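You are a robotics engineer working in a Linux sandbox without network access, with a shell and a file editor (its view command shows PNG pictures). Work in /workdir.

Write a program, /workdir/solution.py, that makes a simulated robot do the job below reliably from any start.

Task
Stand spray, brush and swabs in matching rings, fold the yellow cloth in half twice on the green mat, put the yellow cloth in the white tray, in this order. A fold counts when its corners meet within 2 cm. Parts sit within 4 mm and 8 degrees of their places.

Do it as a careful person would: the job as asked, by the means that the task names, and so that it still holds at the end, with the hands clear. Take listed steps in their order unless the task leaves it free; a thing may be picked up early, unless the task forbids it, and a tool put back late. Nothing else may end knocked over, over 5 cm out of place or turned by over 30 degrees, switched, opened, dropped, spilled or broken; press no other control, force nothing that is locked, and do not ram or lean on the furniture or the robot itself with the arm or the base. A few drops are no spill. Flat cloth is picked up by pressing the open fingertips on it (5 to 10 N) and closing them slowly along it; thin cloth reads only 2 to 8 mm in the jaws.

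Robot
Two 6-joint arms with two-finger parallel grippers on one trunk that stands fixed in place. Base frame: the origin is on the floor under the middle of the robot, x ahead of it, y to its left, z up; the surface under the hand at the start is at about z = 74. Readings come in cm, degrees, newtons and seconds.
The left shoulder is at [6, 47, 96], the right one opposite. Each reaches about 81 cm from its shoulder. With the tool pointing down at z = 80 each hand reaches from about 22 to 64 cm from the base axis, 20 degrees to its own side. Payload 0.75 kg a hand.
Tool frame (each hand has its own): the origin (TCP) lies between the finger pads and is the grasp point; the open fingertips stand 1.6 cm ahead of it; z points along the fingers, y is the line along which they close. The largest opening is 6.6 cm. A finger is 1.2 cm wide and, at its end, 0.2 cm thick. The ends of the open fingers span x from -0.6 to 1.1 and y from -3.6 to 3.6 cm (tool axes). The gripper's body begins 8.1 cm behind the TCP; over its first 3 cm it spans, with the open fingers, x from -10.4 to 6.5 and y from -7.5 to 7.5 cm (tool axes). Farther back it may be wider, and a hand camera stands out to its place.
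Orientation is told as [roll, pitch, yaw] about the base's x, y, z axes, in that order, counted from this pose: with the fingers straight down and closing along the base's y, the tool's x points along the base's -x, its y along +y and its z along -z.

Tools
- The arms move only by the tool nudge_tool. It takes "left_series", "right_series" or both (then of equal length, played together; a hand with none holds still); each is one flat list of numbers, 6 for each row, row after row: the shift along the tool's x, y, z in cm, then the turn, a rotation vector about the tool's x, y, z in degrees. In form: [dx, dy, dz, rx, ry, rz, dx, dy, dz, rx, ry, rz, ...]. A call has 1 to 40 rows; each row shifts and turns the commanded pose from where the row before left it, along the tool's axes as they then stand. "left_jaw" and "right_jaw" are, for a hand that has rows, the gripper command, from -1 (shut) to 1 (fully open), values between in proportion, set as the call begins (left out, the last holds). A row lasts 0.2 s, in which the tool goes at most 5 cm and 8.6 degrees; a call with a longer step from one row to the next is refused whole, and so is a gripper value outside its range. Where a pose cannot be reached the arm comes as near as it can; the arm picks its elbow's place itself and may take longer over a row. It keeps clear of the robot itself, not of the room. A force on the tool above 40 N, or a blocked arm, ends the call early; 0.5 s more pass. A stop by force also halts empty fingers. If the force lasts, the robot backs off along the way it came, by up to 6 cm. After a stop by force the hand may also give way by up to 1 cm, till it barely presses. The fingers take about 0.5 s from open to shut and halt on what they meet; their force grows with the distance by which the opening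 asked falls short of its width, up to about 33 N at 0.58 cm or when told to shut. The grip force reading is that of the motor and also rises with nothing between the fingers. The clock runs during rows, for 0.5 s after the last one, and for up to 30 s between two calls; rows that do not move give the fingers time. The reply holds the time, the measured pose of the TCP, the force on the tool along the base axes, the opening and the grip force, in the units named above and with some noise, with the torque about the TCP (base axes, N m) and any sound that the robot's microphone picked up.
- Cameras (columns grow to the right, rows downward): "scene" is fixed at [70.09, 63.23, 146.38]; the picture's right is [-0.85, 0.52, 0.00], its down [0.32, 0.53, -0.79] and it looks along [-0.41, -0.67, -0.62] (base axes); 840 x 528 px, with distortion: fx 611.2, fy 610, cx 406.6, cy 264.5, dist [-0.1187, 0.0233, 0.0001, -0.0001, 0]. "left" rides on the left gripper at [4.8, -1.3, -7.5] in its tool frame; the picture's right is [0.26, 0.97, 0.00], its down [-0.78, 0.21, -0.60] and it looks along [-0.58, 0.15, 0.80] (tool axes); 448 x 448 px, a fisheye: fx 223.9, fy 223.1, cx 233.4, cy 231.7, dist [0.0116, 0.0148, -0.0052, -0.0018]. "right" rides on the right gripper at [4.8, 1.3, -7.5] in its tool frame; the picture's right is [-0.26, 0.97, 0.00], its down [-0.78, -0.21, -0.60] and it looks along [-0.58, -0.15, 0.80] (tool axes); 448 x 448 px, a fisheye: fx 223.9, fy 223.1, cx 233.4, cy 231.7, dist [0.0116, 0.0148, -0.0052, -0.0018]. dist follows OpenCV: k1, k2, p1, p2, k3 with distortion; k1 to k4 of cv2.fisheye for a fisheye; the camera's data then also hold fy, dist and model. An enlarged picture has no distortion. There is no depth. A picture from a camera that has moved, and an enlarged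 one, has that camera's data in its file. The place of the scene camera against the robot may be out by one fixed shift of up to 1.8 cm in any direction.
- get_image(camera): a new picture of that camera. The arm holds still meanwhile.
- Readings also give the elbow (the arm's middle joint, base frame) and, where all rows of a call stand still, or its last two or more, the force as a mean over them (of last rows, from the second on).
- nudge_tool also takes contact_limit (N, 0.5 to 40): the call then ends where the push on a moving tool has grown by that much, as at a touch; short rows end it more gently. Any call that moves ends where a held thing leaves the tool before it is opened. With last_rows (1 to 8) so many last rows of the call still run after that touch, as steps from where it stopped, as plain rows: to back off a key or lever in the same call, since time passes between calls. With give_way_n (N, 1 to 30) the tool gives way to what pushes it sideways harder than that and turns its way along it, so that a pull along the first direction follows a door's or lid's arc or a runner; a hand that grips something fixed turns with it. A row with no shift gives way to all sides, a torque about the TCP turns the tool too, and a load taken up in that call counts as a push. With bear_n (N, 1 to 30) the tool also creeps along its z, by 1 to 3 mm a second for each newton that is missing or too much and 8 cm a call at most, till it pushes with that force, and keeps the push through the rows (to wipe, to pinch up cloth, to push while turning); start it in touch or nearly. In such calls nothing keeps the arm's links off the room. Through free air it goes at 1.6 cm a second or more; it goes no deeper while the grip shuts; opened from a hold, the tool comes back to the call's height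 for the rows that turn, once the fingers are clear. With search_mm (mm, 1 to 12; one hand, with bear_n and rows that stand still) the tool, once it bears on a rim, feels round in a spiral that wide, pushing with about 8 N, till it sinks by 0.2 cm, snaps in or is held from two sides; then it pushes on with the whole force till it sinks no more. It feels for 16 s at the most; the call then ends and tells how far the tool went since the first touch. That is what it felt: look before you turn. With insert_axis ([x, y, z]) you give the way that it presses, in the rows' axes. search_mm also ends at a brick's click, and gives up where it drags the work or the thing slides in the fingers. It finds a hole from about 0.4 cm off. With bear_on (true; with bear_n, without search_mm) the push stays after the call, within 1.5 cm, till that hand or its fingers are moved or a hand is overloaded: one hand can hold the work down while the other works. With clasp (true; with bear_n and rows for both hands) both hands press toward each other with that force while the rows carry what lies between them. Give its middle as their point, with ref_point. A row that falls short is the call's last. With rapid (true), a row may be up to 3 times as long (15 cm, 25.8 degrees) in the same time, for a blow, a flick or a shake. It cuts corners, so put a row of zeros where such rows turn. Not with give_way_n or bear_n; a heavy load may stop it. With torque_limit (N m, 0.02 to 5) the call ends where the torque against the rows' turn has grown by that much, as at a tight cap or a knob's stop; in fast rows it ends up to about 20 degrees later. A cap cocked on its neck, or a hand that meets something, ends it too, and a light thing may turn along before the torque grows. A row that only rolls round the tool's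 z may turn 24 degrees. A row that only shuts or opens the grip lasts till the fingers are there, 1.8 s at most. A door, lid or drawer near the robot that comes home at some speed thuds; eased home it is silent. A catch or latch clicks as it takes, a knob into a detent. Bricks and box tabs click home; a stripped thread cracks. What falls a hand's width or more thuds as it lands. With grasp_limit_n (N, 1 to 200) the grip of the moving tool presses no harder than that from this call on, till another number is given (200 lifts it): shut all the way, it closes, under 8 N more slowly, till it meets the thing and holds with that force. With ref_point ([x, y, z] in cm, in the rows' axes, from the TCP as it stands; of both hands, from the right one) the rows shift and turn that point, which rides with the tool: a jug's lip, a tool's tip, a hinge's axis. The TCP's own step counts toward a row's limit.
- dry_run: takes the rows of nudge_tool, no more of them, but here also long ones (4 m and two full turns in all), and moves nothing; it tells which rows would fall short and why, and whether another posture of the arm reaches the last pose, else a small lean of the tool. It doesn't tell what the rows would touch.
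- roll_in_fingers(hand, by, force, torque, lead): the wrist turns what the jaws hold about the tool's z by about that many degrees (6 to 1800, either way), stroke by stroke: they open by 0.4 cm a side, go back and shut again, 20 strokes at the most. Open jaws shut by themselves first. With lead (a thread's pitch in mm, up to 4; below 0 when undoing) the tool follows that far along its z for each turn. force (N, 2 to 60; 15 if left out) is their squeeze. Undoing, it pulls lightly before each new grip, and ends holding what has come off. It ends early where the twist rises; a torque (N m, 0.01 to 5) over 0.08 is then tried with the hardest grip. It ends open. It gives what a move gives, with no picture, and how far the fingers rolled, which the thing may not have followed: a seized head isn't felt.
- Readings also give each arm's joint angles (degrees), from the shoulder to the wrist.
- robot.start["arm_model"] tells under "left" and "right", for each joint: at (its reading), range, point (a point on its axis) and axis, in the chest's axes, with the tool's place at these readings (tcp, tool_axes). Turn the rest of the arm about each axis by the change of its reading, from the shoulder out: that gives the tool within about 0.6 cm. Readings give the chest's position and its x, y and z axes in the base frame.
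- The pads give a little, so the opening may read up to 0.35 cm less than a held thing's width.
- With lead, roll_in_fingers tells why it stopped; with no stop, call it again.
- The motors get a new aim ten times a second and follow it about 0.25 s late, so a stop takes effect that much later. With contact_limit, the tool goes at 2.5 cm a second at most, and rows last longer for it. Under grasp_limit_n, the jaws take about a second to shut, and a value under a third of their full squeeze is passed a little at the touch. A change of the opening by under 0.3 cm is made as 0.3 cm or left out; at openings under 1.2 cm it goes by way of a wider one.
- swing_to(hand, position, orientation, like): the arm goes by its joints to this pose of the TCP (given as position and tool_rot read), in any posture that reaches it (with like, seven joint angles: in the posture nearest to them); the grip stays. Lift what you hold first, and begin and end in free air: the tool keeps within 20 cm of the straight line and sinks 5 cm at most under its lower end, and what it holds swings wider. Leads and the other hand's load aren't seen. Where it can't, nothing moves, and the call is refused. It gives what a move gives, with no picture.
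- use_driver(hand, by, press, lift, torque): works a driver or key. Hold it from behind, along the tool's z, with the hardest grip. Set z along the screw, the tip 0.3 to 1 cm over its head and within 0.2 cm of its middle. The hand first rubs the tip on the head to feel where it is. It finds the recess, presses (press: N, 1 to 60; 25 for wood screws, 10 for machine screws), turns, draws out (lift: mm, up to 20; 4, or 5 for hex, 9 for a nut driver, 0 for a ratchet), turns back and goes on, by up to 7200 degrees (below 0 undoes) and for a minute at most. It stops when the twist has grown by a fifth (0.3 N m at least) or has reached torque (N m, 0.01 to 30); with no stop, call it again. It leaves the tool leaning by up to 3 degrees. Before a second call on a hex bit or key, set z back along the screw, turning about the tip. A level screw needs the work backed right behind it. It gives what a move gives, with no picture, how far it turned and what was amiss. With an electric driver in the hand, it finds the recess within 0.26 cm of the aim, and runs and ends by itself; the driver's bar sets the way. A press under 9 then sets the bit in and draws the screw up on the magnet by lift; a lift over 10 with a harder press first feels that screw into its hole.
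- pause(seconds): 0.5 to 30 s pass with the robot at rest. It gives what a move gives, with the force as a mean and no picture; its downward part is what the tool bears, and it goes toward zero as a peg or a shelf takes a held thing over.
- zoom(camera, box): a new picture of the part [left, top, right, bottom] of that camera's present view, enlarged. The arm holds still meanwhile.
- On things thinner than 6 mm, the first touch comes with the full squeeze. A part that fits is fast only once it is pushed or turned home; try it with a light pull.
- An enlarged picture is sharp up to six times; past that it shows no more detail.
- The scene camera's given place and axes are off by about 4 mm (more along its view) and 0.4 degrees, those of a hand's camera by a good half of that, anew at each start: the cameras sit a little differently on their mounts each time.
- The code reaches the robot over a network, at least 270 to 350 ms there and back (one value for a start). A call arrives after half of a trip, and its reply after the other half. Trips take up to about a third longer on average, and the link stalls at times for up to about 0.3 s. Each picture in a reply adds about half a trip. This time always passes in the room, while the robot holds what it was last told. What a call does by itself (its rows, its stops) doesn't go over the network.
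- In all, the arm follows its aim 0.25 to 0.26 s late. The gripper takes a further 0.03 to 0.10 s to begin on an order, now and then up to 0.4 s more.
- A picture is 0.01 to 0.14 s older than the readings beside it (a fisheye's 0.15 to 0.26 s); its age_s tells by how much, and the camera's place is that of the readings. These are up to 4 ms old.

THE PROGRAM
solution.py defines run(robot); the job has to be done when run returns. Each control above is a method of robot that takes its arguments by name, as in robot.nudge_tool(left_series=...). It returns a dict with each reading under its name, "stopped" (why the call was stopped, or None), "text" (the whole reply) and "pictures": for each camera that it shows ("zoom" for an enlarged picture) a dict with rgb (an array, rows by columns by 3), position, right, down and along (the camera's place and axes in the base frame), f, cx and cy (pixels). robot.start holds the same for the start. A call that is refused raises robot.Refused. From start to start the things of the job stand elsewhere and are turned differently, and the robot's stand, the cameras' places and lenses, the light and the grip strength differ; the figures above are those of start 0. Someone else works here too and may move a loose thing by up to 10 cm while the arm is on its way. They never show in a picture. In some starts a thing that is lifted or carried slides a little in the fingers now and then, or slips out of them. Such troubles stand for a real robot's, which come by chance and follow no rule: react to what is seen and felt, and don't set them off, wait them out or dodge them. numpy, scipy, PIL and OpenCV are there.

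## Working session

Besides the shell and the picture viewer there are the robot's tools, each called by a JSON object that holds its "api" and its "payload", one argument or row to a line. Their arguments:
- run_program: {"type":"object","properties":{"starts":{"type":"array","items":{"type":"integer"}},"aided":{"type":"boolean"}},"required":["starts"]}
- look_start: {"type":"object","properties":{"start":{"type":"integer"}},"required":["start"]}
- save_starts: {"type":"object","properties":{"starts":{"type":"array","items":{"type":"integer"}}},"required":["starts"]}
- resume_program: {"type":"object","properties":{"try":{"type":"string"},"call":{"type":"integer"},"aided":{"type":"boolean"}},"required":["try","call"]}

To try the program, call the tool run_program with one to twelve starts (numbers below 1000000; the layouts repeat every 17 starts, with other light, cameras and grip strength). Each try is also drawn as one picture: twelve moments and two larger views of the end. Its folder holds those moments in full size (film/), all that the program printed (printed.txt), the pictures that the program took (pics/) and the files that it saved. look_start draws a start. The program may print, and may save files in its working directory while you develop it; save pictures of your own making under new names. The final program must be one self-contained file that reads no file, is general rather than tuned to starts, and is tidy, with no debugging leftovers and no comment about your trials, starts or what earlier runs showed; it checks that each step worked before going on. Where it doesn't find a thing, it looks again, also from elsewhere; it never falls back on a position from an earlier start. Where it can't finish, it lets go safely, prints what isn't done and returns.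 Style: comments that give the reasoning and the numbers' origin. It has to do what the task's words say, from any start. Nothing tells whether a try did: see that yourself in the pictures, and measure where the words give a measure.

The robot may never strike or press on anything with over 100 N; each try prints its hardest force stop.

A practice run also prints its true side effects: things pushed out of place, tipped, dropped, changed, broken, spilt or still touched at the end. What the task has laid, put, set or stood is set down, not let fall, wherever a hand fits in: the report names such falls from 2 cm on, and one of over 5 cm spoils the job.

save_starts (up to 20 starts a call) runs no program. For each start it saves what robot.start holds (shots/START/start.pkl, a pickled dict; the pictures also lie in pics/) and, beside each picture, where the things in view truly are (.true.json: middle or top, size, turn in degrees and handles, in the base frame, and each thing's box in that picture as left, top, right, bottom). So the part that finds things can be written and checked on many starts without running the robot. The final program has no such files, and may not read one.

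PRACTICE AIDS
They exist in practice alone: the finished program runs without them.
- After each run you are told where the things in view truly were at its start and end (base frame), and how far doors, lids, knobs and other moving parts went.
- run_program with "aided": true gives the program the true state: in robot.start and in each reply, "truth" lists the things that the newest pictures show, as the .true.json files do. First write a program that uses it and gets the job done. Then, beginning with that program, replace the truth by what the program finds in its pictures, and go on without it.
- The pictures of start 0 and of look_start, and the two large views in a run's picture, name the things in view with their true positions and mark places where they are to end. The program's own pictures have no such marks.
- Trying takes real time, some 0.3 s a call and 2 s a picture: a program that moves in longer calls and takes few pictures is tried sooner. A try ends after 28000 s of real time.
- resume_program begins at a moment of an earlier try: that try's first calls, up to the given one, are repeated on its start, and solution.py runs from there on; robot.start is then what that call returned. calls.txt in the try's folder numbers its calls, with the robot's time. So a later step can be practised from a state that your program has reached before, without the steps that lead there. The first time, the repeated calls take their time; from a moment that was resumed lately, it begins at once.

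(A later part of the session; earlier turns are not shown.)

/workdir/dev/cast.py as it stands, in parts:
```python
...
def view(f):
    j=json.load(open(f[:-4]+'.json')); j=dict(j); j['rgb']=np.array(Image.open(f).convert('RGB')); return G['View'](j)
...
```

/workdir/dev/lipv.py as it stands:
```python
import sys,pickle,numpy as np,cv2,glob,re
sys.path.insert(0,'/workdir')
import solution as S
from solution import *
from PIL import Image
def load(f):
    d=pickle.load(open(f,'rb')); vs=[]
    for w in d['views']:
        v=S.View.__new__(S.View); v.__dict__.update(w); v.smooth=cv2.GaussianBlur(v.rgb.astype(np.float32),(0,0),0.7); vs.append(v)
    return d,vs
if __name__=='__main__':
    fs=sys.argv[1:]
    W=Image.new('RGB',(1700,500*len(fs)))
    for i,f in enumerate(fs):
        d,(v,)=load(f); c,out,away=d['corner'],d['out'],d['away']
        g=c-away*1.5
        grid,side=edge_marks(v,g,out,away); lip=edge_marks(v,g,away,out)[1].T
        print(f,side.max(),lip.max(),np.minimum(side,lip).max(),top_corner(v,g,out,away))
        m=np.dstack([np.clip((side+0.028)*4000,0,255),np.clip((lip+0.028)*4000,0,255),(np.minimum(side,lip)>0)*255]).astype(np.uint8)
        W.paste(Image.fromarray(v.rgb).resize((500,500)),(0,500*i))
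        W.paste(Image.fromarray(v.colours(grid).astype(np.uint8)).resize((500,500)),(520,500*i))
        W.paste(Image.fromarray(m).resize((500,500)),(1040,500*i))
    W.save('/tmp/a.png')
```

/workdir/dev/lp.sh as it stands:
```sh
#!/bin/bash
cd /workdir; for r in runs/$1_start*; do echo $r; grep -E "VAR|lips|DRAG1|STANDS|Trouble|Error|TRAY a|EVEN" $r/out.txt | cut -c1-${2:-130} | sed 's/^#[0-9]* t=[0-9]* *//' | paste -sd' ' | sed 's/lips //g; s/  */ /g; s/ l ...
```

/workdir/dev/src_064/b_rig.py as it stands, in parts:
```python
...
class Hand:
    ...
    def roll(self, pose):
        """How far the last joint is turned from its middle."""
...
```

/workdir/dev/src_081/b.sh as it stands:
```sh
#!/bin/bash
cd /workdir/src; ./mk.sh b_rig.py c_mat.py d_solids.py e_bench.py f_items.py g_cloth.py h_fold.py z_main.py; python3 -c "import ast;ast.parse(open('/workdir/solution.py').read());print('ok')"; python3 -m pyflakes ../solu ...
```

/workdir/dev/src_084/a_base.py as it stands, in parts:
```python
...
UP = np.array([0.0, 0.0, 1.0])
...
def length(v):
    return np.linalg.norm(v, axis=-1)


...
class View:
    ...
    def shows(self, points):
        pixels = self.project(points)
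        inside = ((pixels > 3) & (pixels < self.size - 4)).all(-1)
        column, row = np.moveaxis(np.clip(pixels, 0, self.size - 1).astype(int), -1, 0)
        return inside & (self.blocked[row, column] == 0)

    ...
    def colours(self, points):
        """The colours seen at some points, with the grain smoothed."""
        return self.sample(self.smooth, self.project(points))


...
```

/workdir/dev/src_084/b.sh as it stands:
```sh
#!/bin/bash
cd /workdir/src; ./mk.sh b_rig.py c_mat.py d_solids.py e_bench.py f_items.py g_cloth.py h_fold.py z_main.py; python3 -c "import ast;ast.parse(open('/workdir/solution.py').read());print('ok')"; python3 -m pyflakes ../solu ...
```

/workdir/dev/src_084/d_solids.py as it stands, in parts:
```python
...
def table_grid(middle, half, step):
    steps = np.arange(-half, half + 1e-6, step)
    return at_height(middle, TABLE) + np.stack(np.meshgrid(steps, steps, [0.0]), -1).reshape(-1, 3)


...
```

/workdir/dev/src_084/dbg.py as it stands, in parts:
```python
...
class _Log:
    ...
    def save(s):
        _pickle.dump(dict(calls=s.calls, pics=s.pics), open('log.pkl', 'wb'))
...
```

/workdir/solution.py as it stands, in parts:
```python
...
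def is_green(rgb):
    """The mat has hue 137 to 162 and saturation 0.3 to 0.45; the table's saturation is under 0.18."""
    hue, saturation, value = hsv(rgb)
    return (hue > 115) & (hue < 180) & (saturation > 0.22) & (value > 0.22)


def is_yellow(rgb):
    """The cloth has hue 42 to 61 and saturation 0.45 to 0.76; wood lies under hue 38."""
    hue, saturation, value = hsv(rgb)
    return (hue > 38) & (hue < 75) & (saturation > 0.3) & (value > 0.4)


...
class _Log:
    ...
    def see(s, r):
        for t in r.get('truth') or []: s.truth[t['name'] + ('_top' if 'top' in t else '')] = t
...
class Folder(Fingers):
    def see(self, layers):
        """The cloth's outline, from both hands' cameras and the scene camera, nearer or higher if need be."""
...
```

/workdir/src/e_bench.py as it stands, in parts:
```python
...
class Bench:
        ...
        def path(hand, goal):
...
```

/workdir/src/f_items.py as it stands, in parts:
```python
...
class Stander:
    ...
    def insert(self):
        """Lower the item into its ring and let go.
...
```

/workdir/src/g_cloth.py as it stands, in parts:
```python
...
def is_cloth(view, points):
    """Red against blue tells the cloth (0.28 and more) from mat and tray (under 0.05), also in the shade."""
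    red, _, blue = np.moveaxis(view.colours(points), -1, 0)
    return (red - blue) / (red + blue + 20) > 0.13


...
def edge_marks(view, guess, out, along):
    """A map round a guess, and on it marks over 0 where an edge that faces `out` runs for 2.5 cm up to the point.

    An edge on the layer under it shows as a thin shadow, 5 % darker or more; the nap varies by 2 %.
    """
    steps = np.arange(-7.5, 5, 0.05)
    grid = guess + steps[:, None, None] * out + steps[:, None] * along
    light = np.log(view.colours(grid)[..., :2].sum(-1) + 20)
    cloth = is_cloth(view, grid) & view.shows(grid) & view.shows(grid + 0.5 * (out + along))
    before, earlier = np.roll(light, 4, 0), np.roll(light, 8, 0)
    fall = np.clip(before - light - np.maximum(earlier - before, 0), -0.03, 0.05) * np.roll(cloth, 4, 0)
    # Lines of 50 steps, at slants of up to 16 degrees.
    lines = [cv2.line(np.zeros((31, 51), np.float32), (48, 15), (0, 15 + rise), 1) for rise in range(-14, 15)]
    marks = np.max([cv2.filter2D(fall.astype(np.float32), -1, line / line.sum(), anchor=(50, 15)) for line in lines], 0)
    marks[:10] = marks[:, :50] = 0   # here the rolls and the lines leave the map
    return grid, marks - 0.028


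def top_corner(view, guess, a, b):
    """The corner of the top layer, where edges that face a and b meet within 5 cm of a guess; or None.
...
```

View /tmp/a.png

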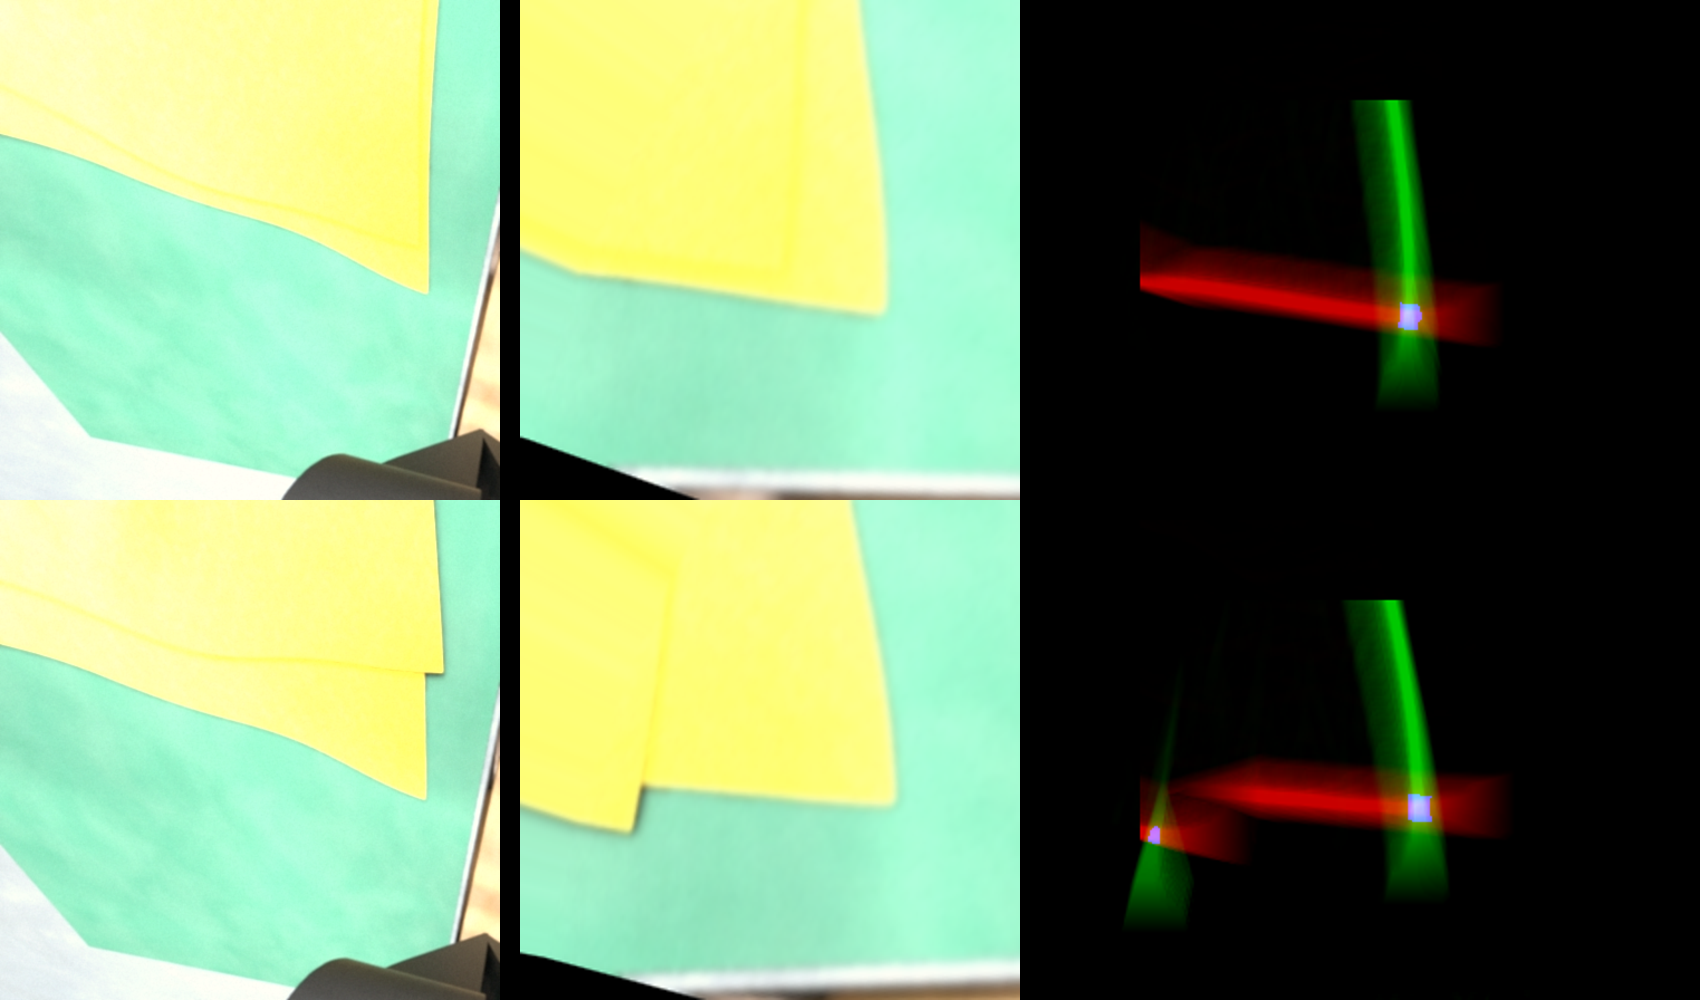

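```bash
cd /workdir; cat > /tmp/t2.py <<'E'
import sys; sys.path.insert(0,'/workdir/dev')
from lipv import *
rows=[]
for r in sorted(glob.glob('runs/08[4569]_*')+glob.glob('runs/09*')):
    for side in ('left','right'):
        fs=sorted(glob.glob(r+f'/keep_*_lip_{side}.pkl'))
        if not fs: continue
        d,(v,)=load(fs[0]); c,out,away=d['corner'],d['out'],d['away']
        g=table_grid(c-out*4-away*4,3,0.1)+UP*0.5; col=v.colours(g); top=v.rgb.reshape(-1,3).max(0)
        rows.append((*np.median(col,0),*(col>=top-3).mean(0)[:2],*top,fs[0]))
rows.sort(key=lambda r:-r[1])
print(len(rows))
for r in rows[:22]+rows[-4:]: print('%3.0f %3.0f %3.0f clip %.2f %.2f max %d %d %d %s'%r)
E
python3 /tmp/t2.py
```

```text
144
255 255 125 clip 1.00 1.00 max 255 255 246 runs/093_start100203/keep_126_lip_left.pkl
249 255 121 clip 0.98 0.92 max 249 255 247 runs/089_start100166/keep_121_lip_right.pkl
245 254 140 clip 0.98 0.95 max 246 255 253 runs/089_start100164/keep_121_lip_right.pkl
255 254 118 clip 0.98 0.93 max 255 255 248 runs/089_start100165/keep_120_lip_left.pkl
255 254 113 clip 0.99 0.91 max 255 255 246 runs/089_start100159/keep_130_lip_right.pkl
255 254 118 clip 0.98 0.92 max 255 255 251 runs/092_start100201/keep_122_lip_right.pkl
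255 252 131 clip 1.00 0.46 max 255 255 247 runs/093_start100202/keep_124_lip_right.pkl
253 252 101 clip 0.97 0.47 max 253 255 212 runs/092_start100201/keep_118_lip_left.pkl
249 252 112 clip 0.97 0.46 max 249 255 213 runs/089_start100164/keep_117_lip_left.pkl
253 251 105 clip 0.96 0.41 max 254 255 211 runs/093_start100206/keep_119_lip_left.pkl
244 248 101 clip 0.97 0.19 max 244 255 204 runs/089_start100166/keep_117_lip_left.pkl
254 245  80 clip 0.93 0.13 max 255 255 206 runs/086_start100137/keep_118_lip_left.pkl
252 244 116 clip 0.96 0.01 max 253 255 254 runs/092_start100191/keep_122_lip_right.pkl
255 242  84 clip 0.95 0.06 max 255 255 210 runs/086_start100145/keep_119_lip_left.pkl
255 241  98 clip 0.94 0.00 max 255 255 252 runs/086_start100145/keep_123_lip_right.pkl
246 237 116 clip 0.95 0.00 max 247 255 243 runs/092_start100192/keep_121_lip_right.pkl
248 237 109 clip 0.97 0.00 max 249 255 248 runs/092_start100189/keep_124_lip_right.pkl
246 237 116 clip 0.91 0.00 max 247 255 243 runs/093_start100192/keep_123_lip_right.pkl
255 237  84 clip 0.95 0.00 max 255 255 249 runs/084_start100112/keep_039_lip_right.pkl
249 237 115 clip 0.02 0.00 max 255 252 244 runs/089_start100161/keep_133_lip_right.pkl
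245 237 118 clip 0.00 0.00 max 255 252 237 runs/089_start100165/keep_124_lip_right.pkl
255 234  90 clip 0.96 0.00 max 255 254 242 runs/086_start100138/keep_132_lip_right.pkl
185 148  43 clip 0.00 0.00 max 215 176 119 runs/084_start100120/keep_035_lip_left.pkl
181 147  44 clip 0.00 0.00 max 213 179 184 runs/085_start100132/keep_036_lip_left.pkl
181 145  43 clip 0.00 0.00 max 199 165 157 runs/084_start100123/keep_039_lip_right.pkl
178 142  40 clip 0.00 0.00 max 213 177 127 runs/085_start100105/keep_035_lip_left.pkl
```

```bash
cd /workdir; cat > /tmp/t3.py <<'E'
import sys; sys.path.insert(0,'/workdir/dev')
from lipv import *
K=[0.5]
def em(view, guess, out, along):
    steps = np.arange(-7.5, 5, 0.05)
    grid = guess + steps[:, None, None] * out + steps[:, None] * along
    colours = view.colours(grid)
    cloth = is_cloth(view, grid) & view.shows(grid) & view.shows(grid + 0.5 * (out + along))
    light = np.log(np.dstack([colours[..., :2].sum(-1), colours[..., 2]]) + 20)
    before, earlier = np.roll(light, 4, 0), np.roll(light, 8, 0)
    falls = before - light - np.maximum(earlier - before, 0)
    clipped = (np.roll(colours, 4, 0)[..., :2] > 240).mean(-1) * cloth
    fall = np.clip(falls[..., 0] + K[0] * clipped * falls[..., 1], -0.03, 0.05) * np.roll(cloth, 4, 0)
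    lines = [cv2.line(np.zeros((31, 51), np.float32), (48, 15), (0, 15 + rise), 1) for rise in range(-14, 15)]
    marks = np.max([cv2.filter2D(fall.astype(np.float32), -1, line / line.sum(), anchor=(50, 15)) for line in lines], 0)
    marks[:10] = marks[:, :50] = 0
    return grid, marks - 0.028
S.edge_marks=em
fs=['093_start100203/keep_126_lip_left','089_start100166/keep_121_lip_right','089_start100164/keep_121_lip_right','089_start100165/keep_120_lip_left','089_start100159/keep_130_lip_right','092_start100201/keep_122_lip_right','093_start100202/keep_124_lip_right','092_start100201/keep_118_lip_left','089_start100164/keep_117_lip_left','086_start100137/keep_118_lip_left']
W=Image.new('RGB',(2000,1000))
for i,f in enumerate(fs):
    d,(v,)=load('runs/'+f+'.pkl'); c,out,away=d['corner'],d['out'],d['away']; g=c-away*1.5
    T=np.array(d['truth']['own_corners'])[3 if 'left' in f else 2]
    W.paste(Image.fromarray(v.colours(em(v,g,out,away)[0]).astype(np.uint8)).resize((200,200)),(200*i,0))
    res=[]
    for j,k in enumerate((0,0.5,0.75,1.0)):
        K[0]=k
        grid,side=em(v,g,out,away); lip=em(v,g,away,out)[1].T
        mk=np.minimum(side,lip); near=length((grid-T)[...,:2])<0.8
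        inner=((grid-T)@out<-1.2)&((grid-T)@away<-1.2)
        res.append('%.3f/%.3f'%(mk[near].max(),max(side[inner].max(),lip[inner].max())))
        m=np.dstack([np.clip((side+0.028)*4000,0,255),np.clip((lip+0.028)*4000,0,255),(mk>0)*255]).astype(np.uint8)
        W.paste(Image.fromarray(m).resize((200,200)),(200*i,200*(j+1)))
    print(f,*res)
W.save('/tmp/a.png')
E
python3 /tmp/t3.py
```

```text
093_start100203/keep_126_lip_left -0.027/-0.020 0.014/-0.014 0.020/-0.009 0.021/-0.005
089_start100166/keep_121_lip_right 0.022/-0.020 0.022/-0.009 0.022/-0.001 0.022/0.008
089_start100164/keep_121_lip_right 0.022/-0.026 0.022/-0.005 0.022/0.003 0.022/0.006
089_start100165/keep_120_lip_left -0.001/-0.013 0.021/-0.000 0.022/0.001 0.022/0.001
089_start100159/keep_130_lip_right 0.022/-0.012 0.022/-0.013 0.022/-0.005 0.022/0.000
092_start100201/keep_122_lip_right 0.022/-0.025 0.022/-0.011 0.022/-0.004 0.022/-0.000
093_start100202/keep_124_lip_right 0.021/-0.019 0.022/0.002 0.022/0.012 0.022/0.016
092_start100201/keep_118_lip_left 0.021/-0.010 0.022/-0.007 0.022/-0.003 0.022/-0.001
089_start100164/keep_117_lip_left 0.021/-0.012 0.022/-0.007 0.022/-0.004 0.022/-0.002
086_start100137/keep_118_lip_left 0.020/-0.018 0.022/-0.007 0.022/-0.002 0.022/0.002
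```

View /tmp/a.png

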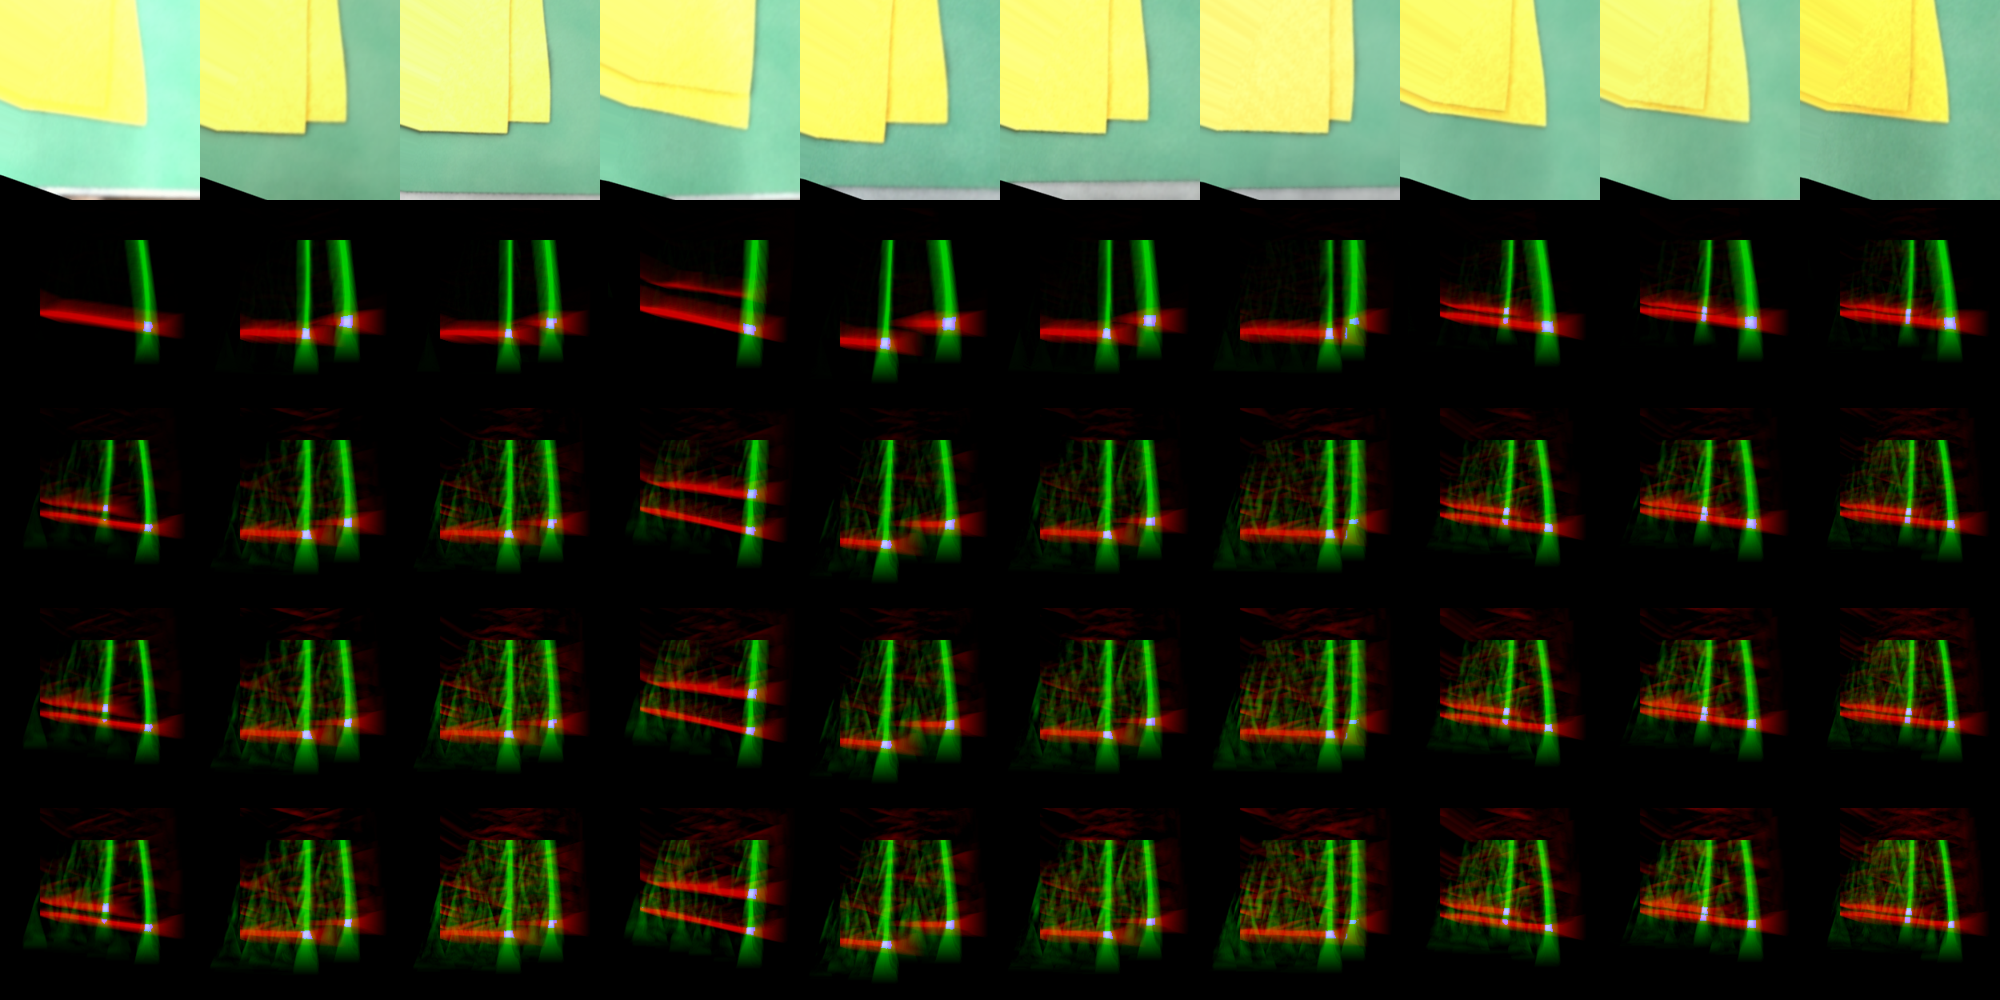

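```bash
cd /workdir/src; cp ../solution.py /tmp/sol_old.py; python3 - <<'E'
import sys; sys.path.insert(0,'../dev'); from ed import sub
sub('g_cloth.py','''    light = np.log(view.colours(grid)[..., :2].sum(-1) + 20)
    cloth = is_cloth(view, grid) & view.shows(grid) & view.shows(grid + 0.5 * (out + along))
    before, earlier = np.roll(light, 4, 0), np.roll(light, 8, 0)
    fall = np.clip(before - light - np.maximum(earlier - before, 0), -0.03, 0.05) * np.roll(cloth, 4, 0)
''','''    colours = view.colours(grid)
    cloth = is_cloth(view, grid) & view.shows(grid) & view.shows(grid + 0.5 * (out + along))
    light = np.log(np.array([colours[..., :2].sum(-1), colours[..., 2]]) + 20)
    before, earlier = np.roll(light, 4, 1), np.roll(light, 8, 1)
    fall, in_blue = before - light - np.maximum(earlier - before, 0)
    # Where a bright camera clips red and green, the shadow shows in blue, in which the nap varies twice as much.
    clipped = (np.roll(colours[..., :2], 4, 0) > 240).mean(-1) * cloth
    fall = np.clip(fall + clipped * in_blue / 2, -0.03, 0.05) * np.roll(cloth, 4, 0)
''')
E
./b.sh; cd ..; cat > /tmp/t4.py <<'E'
import sys; sys.path.insert(0,'/workdir/dev'); sys.path.insert(0,'/tmp')
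from lipv import *
import sol_old as O
n=0
for f in sorted(glob.glob('runs/08[4569]_*/keep_*_lip_*')+glob.glob('runs/09*/keep_*_lip_*')+glob.glob('runs/08[4569]_*/keep_*_top.pkl')+glob.glob('runs/09*/keep_*_top.pkl')):
    d,(v,)=load(f)
    if (v.rgb[...,0]>240).mean()<0.03: continue
    C=np.array(d['truth']['own_corners'])
    if 'lip' in f: c,a,b=d['corner'],d['out'],d['away']; g=c-b*1.5; T=C[3 if 'left' in f else 2]
    else: a,b=np.array([0,1.,0]),np.array([1.,0,0]); g=d['bottom']-a; T=C[1]
    e=[M.top_corner(v,g,a,b) for M in (O,S)]; e=[9 if p is None else length((p-T)[:2]) for p in e]; n+=1
    if max(e)>0.8 or abs(e[0]-e[1])>0.25: print(f[5:],np.round(e,1))
print(n)
E
time python3 /tmp/t4.py; cat > /tmp/t5.py <<'E'
import sys; sys.path.insert(0,'/workdir/dev')
from lipv import *
fs=sorted(glob.glob('runs/093_start100203/keep_*see.pkl'))[:2]+glob.glob('runs/093_start100203/keep_*hover1_left.pkl')+glob.glob('runs/089_start100164/keep_*hover_right.pkl')[:1]
W=Image.new('RGB',(448*4,448*2))
for i,f in enumerate(fs):
    d,vs=load(f); v=vs[0]; r,g,b=np.moveaxis(v.smooth,-1,0)
    W.paste(Image.fromarray(v.rgb),(448*i,0))
    W.paste(Image.fromarray((np.dstack([(r-b)/(r+b+20)>0.13,is_yellow(v.smooth),is_green(v.smooth)])*255).astype(np.uint8)),(448*i,448))
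W.save('/tmp/a.png')
E
python3 /tmp/t5.py
```

```text
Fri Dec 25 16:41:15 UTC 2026
ok
python3.13: No module named pyflakes
085_start100129/keep_099_lip_right.pkl [0.9 0.9]
086_start100138/keep_169_lip_left.pkl [0.6 0.3]
086_start100140/keep_161_top.pkl [0.8 0.8]
086_start100140/keep_164_top.pkl [0.8 0.8]
089_start100161/keep_193_lip_right.pkl [0.6 0.2]
089_start100164/keep_180_top.pkl [9.5 9.4]
089_start100164/keep_191_top.pkl [9.8 9.8]
089_start100165/keep_120_lip_left.pkl [2.1 0.2]
089_start100165/keep_204_top.pkl [1.6 0.9]
089_start100165/keep_207_top.pkl [0.8 0.8]
089_start100165/keep_213_top.pkl [0.8 0.9]
089_start100165/keep_235_top.pkl [1.7 0.3]
093_start100203/keep_126_lip_left.pkl [2.6 0.3]
093_start100203/keep_145_lip_left.pkl [6.4 0.2]
093_start100203/keep_164_lip_left.pkl [14.4 14.4]
093_start100203/keep_183_lip_left.pkl [7.4 7.4]
093_start100203/keep_203_lip_left.pkl [8.6 8.7]
093_start100203/keep_224_lip_left.pkl [8.7 8.8]
093_start100203/keep_247_top.pkl [9 9]
093_start100203/keep_250_top.pkl [9 9]
093_start100203/keep_253_top.pkl [9 9]
093_start100203/keep_256_top.pkl [9 9]
093_start100203/keep_259_top.pkl [9 9]
093_start100203/keep_262_top.pkl [9 9]
093_start100203/keep_273_top.pkl [9 9]
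093_start100206/keep_202_top.pkl [1.4 0.5]
413
real	3m54.884s
user	3m50.893s
sys	0m2.526s
```

View /tmp/a.png

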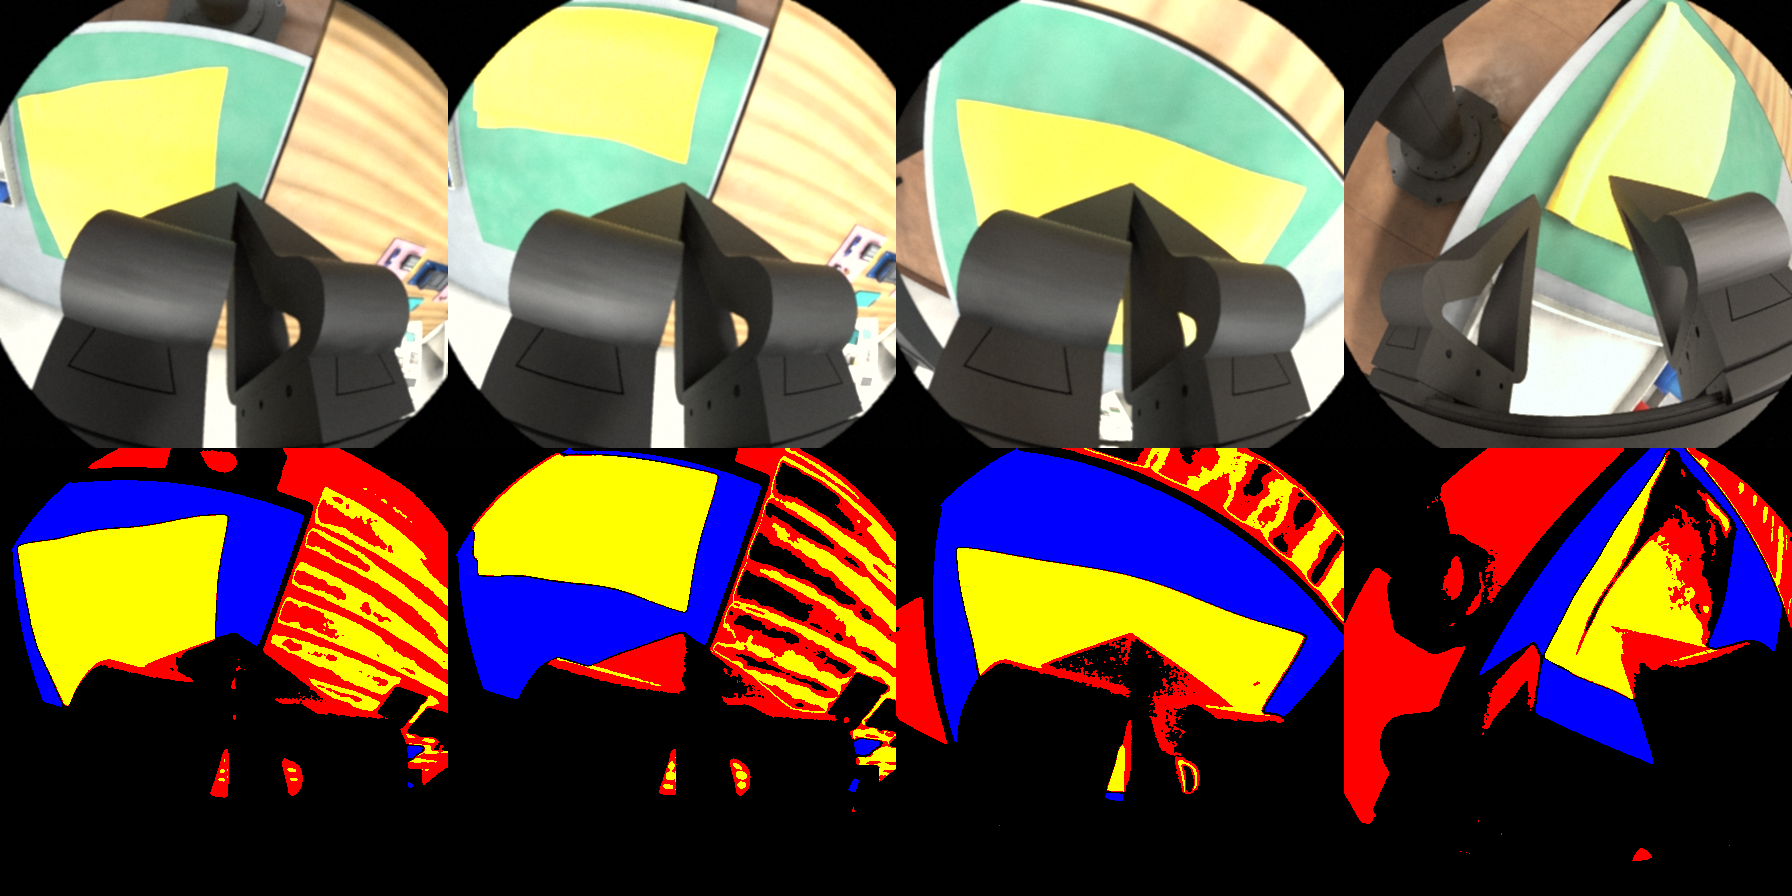

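```bash
cd /workdir; for d in runs/093_* runs/092_* runs/086_* runs/085_*; do echo -n "${d#runs/???_start100} "; grep -E " TOP a|EVEN|GRIPPED|TRAY a" $d/out.txt | awk '/EVEN/{ if(!e){print "first", prev; e=1}; last=$0 } /TOP a/{prev=$0} /GRIPPED/{print "pre", prev} /TRAY a/{print "tray", $0} END{print "meas", last}' | sed 's/#[0-9]* t=[0-9]* //; s/z \[[^]]*\]//; s/c0.*//; s/TOP //; s/TRAY //; s/EVEN //' | tr -s ' ' | tr '\n' '|'; echo; done | sed 's/\[ /[/g' | cut -c1-230
```

```text
188 first a [0.1 1.2 -0.2] b [-1. -1.3 -0.9] max 1.8 |pre a [0.2 1.5 0. ] b [-0.5 -0.7 -0.1] max 1.7 |tray a [0.1 1. -0.4] b [-0.6 -0.5 0.1] max 1.5 |meas [1.5 -0.6 1.4]|
192 first a [0. -0.4 -0.9] b [-0.9 -0.3 -0.5] max 1.1 |pre a [0.4 0.2 0. ] b [-1. -0.3 -0.4] max 1.1 |tray a [0.2 0. -0.2] b [-1. -0.2 -0.1] max 1.0 |meas [0.1 0.1 0. ]|
199 first a [-0.4 0.9 -0.6] b [-0.6 -1. -0.4] max 1.6 |pre a [-0.4 0.9 -0.6] b [-0.6 -1. -0.4] max 1.6 |tray a [-0.7 -0. -1.1] b [-0.5 -0.8 0.1] max 1.4 |meas [1.3 -0.1 1.2]|
202 first a [-0.1 0.1 -0.7] b [-0.2 -0.2 -0.1] max 0.9 |pre a [-0.1 0.1 -0.2] b [-0.2 -0.2 -0.2] max 0.6 |tray a [-0.1 -0.3 -0.7] b [-0.3 -0.4 -0.5] max 1.0 |meas [0.9 0.5 0.9]|
203 first a [-1.4 -9.9 -8.9] b [-8.1 -0.7 -0.8] max 12.7 |pre a [-1.4 -9.9 -8.9] b [-8.1 -0.7 -0.8] max 12.7 |tray a [-3.2 -10.7 -10. ] b [-11.5 1.5 1.1] max 15.0 |meas [-0.2 -0.1 0.1]|
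204 first a [-0.2 0. -0.7] b [-0.3 0. -0.2] max 0.9 |pre a [-0.1 0.3 -0.1] b [-0.3 -0. -0.3] max 0.6 |tray a [-0.1 0.1 -0.2] b [-0.2 0.2 0.1] max 0.5 |meas [0.5 0.1 0.3]|
205 first a [-0.1 -0. -1. ] b [-0.9 -0.6 -0.2] max 1.2 |pre a [0.4 0.7 -0. ] b [-1. -0.7 -0.3] max 1.1 |tray a [0.2 0.5 0.1] b [-1. -0.3 0.1] max 1.1 |meas [0.3 -0.5 0.7]|
206 first a [0. -0. -0.5] b [-0.6 0.1 -1. ] max 1.3 |pre a [0. 0.1 -0.2] b [-0.5 0.7 -0. ] max 1.2 |tray a [-0.2 0.6 -0.1] b [-0.6 0.5 0.2] max 1.4 |meas [0.9 0.3 0.8]|
207 first a [-0.1 0.2 -0.6] b [-0.6 -0.2 -0.1] max 0.8 |pre a [-0.1 0.2 -0.6] b [-0.6 -0.2 -0.1] max 0.8 |tray a [-0. -0. -0.8] b [-0.4 -0.1 0. ] max 0.9 |meas [1. -0.1 0.9]|
208 first a [-0.3 0.2 -1. ] b [-0.4 -0.6 -0.2] max 1.3 |pre a [-0.3 0.7 -0. ] b [-0.5 -0.6 -0.1] max 1.0 |tray a [-0.2 1.1 0.1] b [-0.4 -0.3 0.2] max 1.3 |meas [1.1 -0.5 1.1]|
209 first a [-0.1 0.9 -0.8] b [-0.8 0. -0.5] max 1.8 |pre a [0.3 1.5 0.1] b [-0.7 0.1 -0.2] max 1.5 |tray a [-0. 1.3 0. ] b [-0.7 0.2 0. ] max 1.6 |meas [1.5 0.1 1.3]|
210 first a [0.2 0.1 -0.4] b [-0.7 -0.3 -0.3] max 0.8 |pre a [0.2 0.1 -0.4] b [-0.7 -0.3 -0.3] max 0.8 |tray a [0.2 -0.1 -1.3] b [-0.9 -0.4 0.1] max 1.8 |meas [1.4 -0.1 1.3]|
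187 first a [-0.1 -0.2 -1. ] b [-0.2 -0.5 -0.4] max 1.2 |pre a [0.1 0.1 -0.2] b [-0.2 -0.4 -0.2] max 0.5 |tray a [-0.1 0. -0.1] b [-0.2 -0.3 -0.1] max 0.5 |meas [0.2 0.1 0.1]|
188 first a [-1.1 0.9 -0.8] b [-0.3 -0.7 -0.3] max 2.0 |pre a [-1.1 1.5 -0. ] b [-0.3 -0.7 -0.2] max 2.6 |tray a [-1.1 1.4 -0.1] b [-0.4 -0.6 -0. ] max 2.5 |meas [1.4 -0.7 1.4]|
189 first a [-0.2 0.2 -0.8] b [-0.7 -0.6 -0.4] max 1.0 |pre a [0.4 0.9 0. ] b [-0.6 -0.5 -0.1] max 1.1 |tray a [0.3 1. -0.6] b [-0.6 -0.4 0. ] max 1.7 |meas [1.7 -0.4 1.7]|
190 first a [-0. -0.1 -0.9] b [-0.5 -0.4 -0.3] max 1.1 |pre a [0.5 0.4 -0.1] b [-0.4 -0.3 0. ] max 0.8 |tray a [0.3 0.2 -0.1] b [-0.4 -0.3 -0.1] max 0.6 |meas [0.3 -0.3 0.6]|
191 first a [0.2 -0.2 -0.8] b [-0.7 -0.2 -0.4] max 1.1 |pre a [0.3 0.3 -0.1] b [-0.7 -0.2 -0.4] max 0.8 |tray a [0.3 0.3 0.2] b [-0.6 0.1 0. ] max 0.7 |meas [0.1 0. 0.1]|
192 first a [0.9 -1.4 -0.3] b [-0.8 0.1 -1.2] max 2.5 |meas [-1.2 0.6 2.4]|
193 first a [-0.1 0. -0.9] b [-0.9 -0.5 -0.4] max 1.1 |pre a [0.1 0.2 -0.2] b [-0.8 -0.4 -0.1] max 0.8 |tray a [-0. -0. -0.3] b [-0.9 -0.3 0.1] max 1.1 |meas [0.3 -0.3 0.5]|
194 first a [0.1 -0.3 -1.1] b [-0.8 -0.6 -0.2] max 1.4 |pre a [0.3 0.1 -0.1] b [-0.8 -0.6 -0.2] max 0.9 |tray a [0.2 0.3 0.1] b [-0.8 -0.4 -0.1] max 0.8 |meas [-0. 0.1 0.1]|
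196 first a [-0.2 0.2 -0.9] b [-0.6 -0.7 -0.4] max 1.1 |pre a [0.2 0.9 0.1] b [-0.5 -0.5 -0.1] max 1.1 |tray a [-0.1 0.8 -0.4] b [-0.6 -0.6 0. ] max 1.4 |meas [0.9 -0.4 0.9]|
198 first a [0.4 0. -0.8] b [-0.9 -0.3 -0.4] max 1.2 |pre a [0.4 0.2 -0.2] b [-0.9 -0.3 -0.3] max 1.0 |tray a [0.3 -0.1 -0.5] b [-1. -0.5 -0.5] max 1.1 |meas [0.7 0.4 0.7]|
199 first a [-1.2 1.1 -0.8] b [-0.5 -0.7 -0.6] max 2.3 |pre a [-1.1 1.4 -0.1] b [-0.5 -0.6 0.1] max 2.5 |tray a [-1.3 0.9 -0.5] b [-0.6 -0.7 0. ] max 2.2 |meas [1.5 -0.7 1.5]|
201 first a [-0.1 0.1 -0.8] b [-0.5 -0.4 -0.1] max 1.0 |pre a [0.1 0.3 -0.1] b [-0.6 -0.4 -0.1] max 0.6 |tray a [-0.1 0.1 -0.2] b [-0.5 -0.2 0.1] max 0.6 |meas [0.2 -0.1 0.1]|
137 first a [-0.1 1.4 -0.1] b [-1.1 -1.2 -0.6] max 1.9 |pre a [-0.1 1.4 -0.1] b [-1.1 -1.2 -0.6] max 1.9 |tray a [-0.3 1.5 0. ] b [-1. -1. -0.2] max 1.8 |meas [1.6 -0.9 1.8]|
138 first a [-0. -0.2 -1. ] b [-0.7 -0.4 -0.2] max 1.2 |pre a [0.3 0.1 -0.1] b [-0.7 -0.4 -0.2] max 0.8 |tray a [0.1 -0.2 -0.4] b [-0.8 -0.5 -0.2] max 0.9 |meas [0.6 0.3 0.5]|
139 first a [-0.3 0.8 -0.6] b [-0.6 -0.9 -0.2] max 1.6 |pre a [0.1 1.3 -0.1] b [-0.7 -0.9 -0.2] max 1.6 |tray a [-0.1 1.5 -0.1] b [-0.7 -0.8 0.1] max 1.8 |meas [1.7 -1. 1.9]|
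140 first a [-0.2 0. -0.9] b [-0.5 -0.4 -0.3] max 1.1 |pre a [0.5 0.9 0.3] b [-0.5 -0.4 -0.3] max 1.0 |tray a [0.3 0.6 0.1] b [-0.6 -0.1 0.1] max 0.8 |meas [0.7 -0.2 0.5]|
141 first a [-0.2 -0.2 -1.1] b [-0.6 -0.5 -0.2] max 1.3 |pre a [0.5 0.8 0. ] b [-0.6 -0.5 0. ] max 1.0 |tray a [0.2 0.6 -0.1] b [-0.6 0.1 0.5] max 1.2 |meas [0.9 -0.5 1. ]|
142 first a [-0.2 -0.2 -1.3] b [-0.8 -0.7 -0.2] max 1.4 |pre a [1.1 1.1 0.1] b [-1. -0.9 -0.3] max 1.5 |tray a [1.3 1.1 -0.5] b [-0.5 -0.4 -0.1] max 1.9 |meas [2. -0.5 1.9]|
143 first a [0.2 -0.4 -1.2] b [-1. -0.6 -0.3] max 1.6 |pre a [0.4 0.1 -0.2] b [-0.9 -0.5 -0.1] max 1.0 |tray a [0.2 0.2 0.1] b [-0.8 -0.2 0.1] max 0.9 |meas [0.1 -0.2 0.3]|
144 first a [-0. -0.1 -0.5] b [0.8 0.7 0.4] max 0.8 |pre a [-0. -0.1 -0.5] b [0.8 0.7 0.4] max 0.8 |tray a [0.1 0.1 -0.2] b [0.7 0.4 0.2] max 0.7 |meas [0.2 0.3 0.2]|
145 first a [-0.1 -0.2 -0.7] b [-0.5 -0.5 -1. ] max 1.3 |pre a [0.2 0.1 -0.4] b [0. 0. -0.] max 0.7 |tray a [0.1 0.1 -0.2] b [0.1 0.1 -0. ] max 0.5 |meas [0.2 -0.1 0.1]|
146 first a [-0.2 -0.3 -1.2] b [-0.5 -0.6 -0.5] max 1.4 |pre a [-0.1 -0.1 -0.4] b [-0.4 -0.4 0.1] max 0.6 |tray a [-0.1 0. -0.1] b [-0.5 -0.4 0.1] max 0.6 |meas [0.3 -0.2 0.1]|
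147 first a [-0.2 0.3 -0.5] b [-0.6 -0.8 -0.6] max 0.9 |pre a [-0.2 0.5 0.1] b [-0.6 -0.6 -0.1] max 0.8 |tray a [-0.2 0.8 0.2] b [-0.5 -0.4 0.1] max 1.0 |meas [0.7 -0.5 0.9]|
148 first a [-0.1 0.5 -0.7] b [-1.1 -0.8 -0.3] max 1.3 |pre a [-0.1 0.5 -0.7] b [-1.1 -0.8 -0.3] max 1.3 |tray a [-0.1 -0.1 -1.2] b [-0.9 -0.5 0.1] max 1.5 |meas [1.4 -0.1 1.3]|
105 first a [0. -0.4 -1.1] b [-0.7 -0.4 -0.4] max 1.3 |pre a [0.7 0.5 0.2] b [-0.7 -0.4 -0.4] max 1.0 |tray a [0.4 0.1 0.1] b [-0.8 -0.4 -0.4] max 0.9 |meas [0.4 -0.4 0.9]|
112 first a [-0.2 -0.8 -1.1] b [-0.5 -0.4 -0.5] max 1.3 |pre a [0.7 0.3 0. ] b [-0.4 -0.2 -0.2] max 0.8 |tray a [0.4 -0.3 -0.4] b [-0.6 -0.4 -0.4] max 0.9 |meas [0.9 -0.2 0.8]|
124 first a [0. -0.2 -0.7] b [-1. -0.4 -0.7] max 1.1 |pre a [0.4 0.4 0.1] b [-0.8 -0.1 -0.1] max 0.9 |tray a [0.3 0. -0.1] b [-0.8 0.2 0.1] max 1.0 |meas [0.1 -0. 0.1]|
128 first a [-0.3 -0.1 -1.1] b [-0.4 -0.6 -0.4] max 1.3 |pre a [-0.1 0.5 -0.1] b [-0.3 -0.4 -0.1] max 0.8 |tray a [-0.2 0.9 0.2] b [-0.3 -0.3 0.1] max 1.1 |meas [0.9 -0.4 0.8]|
129 first a [0.2 1.1 0.3] b [-0.7 -0.6 -0.2] max 1.3 |pre a [0.2 1.1 0.3] b [-0.7 -0.6 -0.2] max 1.3 |tray a [-0. 1.2 0.3] b [-0.6 -0.4 0.1] max 1.3 |meas [1. -0.5 1.2]|
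130 first a [0.1 -0.2 -1. ] b [-0.7 0. -0.1] max 1.3 |pre a [0.3 0.1 -0.1] b [-0.7 0.1 0. ] max 0.9 |tray a [-0. -0.1 -0.2] b [-0.7 0.3 0.3] max 1.1 |meas [0.1 -0.1 0.1]|
131 first a [-0.2 -1.1 -1.4] b [-0.2 0.3 -0.3] max 1.5 |pre a [0.2 0.2 0.1] b [-0.2 0.5 0. ] max 0.7 |tray a [0.1 -0.1 -0. ] b [-0.2 0.5 0.1] max 0.8 |meas [-0.1 0.5 0.4]|
132 first a [-0.2 -0.3 -1.1] b [-0.5 -0. -0. ] max 1.2 |pre a [0.7 0.7 0. ] b [-0.8 -0.3 -0.3] max 1.1 |tray a [0.3 0.6 -0.1] b [-0.9 -0.2 -0.1] max 1.0 |meas [0.8 -0.2 0.7]|
133 first a [-0. -0.2 -0.9] b [-0.6 -0.6 -0.7] max 1.4 |pre a [0.7 0.6 -0. ] b [-0.3 -0.2 -0.1] max 0.9 |tray a [0.5 -0. -0.7] b [-0.3 -0.2 0. ] max 1.4 |meas [1.3 -0.3 1.2]|
134 first a [-0.4 0.8 -0.7] b [-0.7 -0.7 -0.2] max 1.6 |pre a [-0.1 1.1 -0. ] b [-0.7 -0.7 -0.2] max 1.4 |tray a [-0.3 1.2 -0.1] b [-0.7 -0.6 0.1] max 1.5 |meas [1.4 -0.8 1.4]|
135 first a [-0.2 -0.2 -1.3] b [-0.5 -0.6 -0.3] max 1.4 |pre a [0.2 0.5 -0.1] b [-0.5 -0.6 -0.4] max 0.8 |tray a [0.1 0.9 0.5] b [-0.5 -0.4 -0.3] max 1.0 |meas [0.6 -0.1 0.9]|
136 first a [0.1 -0.2 -0.6] b [-0.8 -0.3 -0.2] max 1.0 |pre a [0.1 -0.2 -0.6] b [-0.8 -0.3 -0.2] max 1.0 |tray a [0.3 -0. -0.5] b [-0.8 -0.4 -0.3] max 1.0 |meas [0.7 0.4 0.6]|
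```

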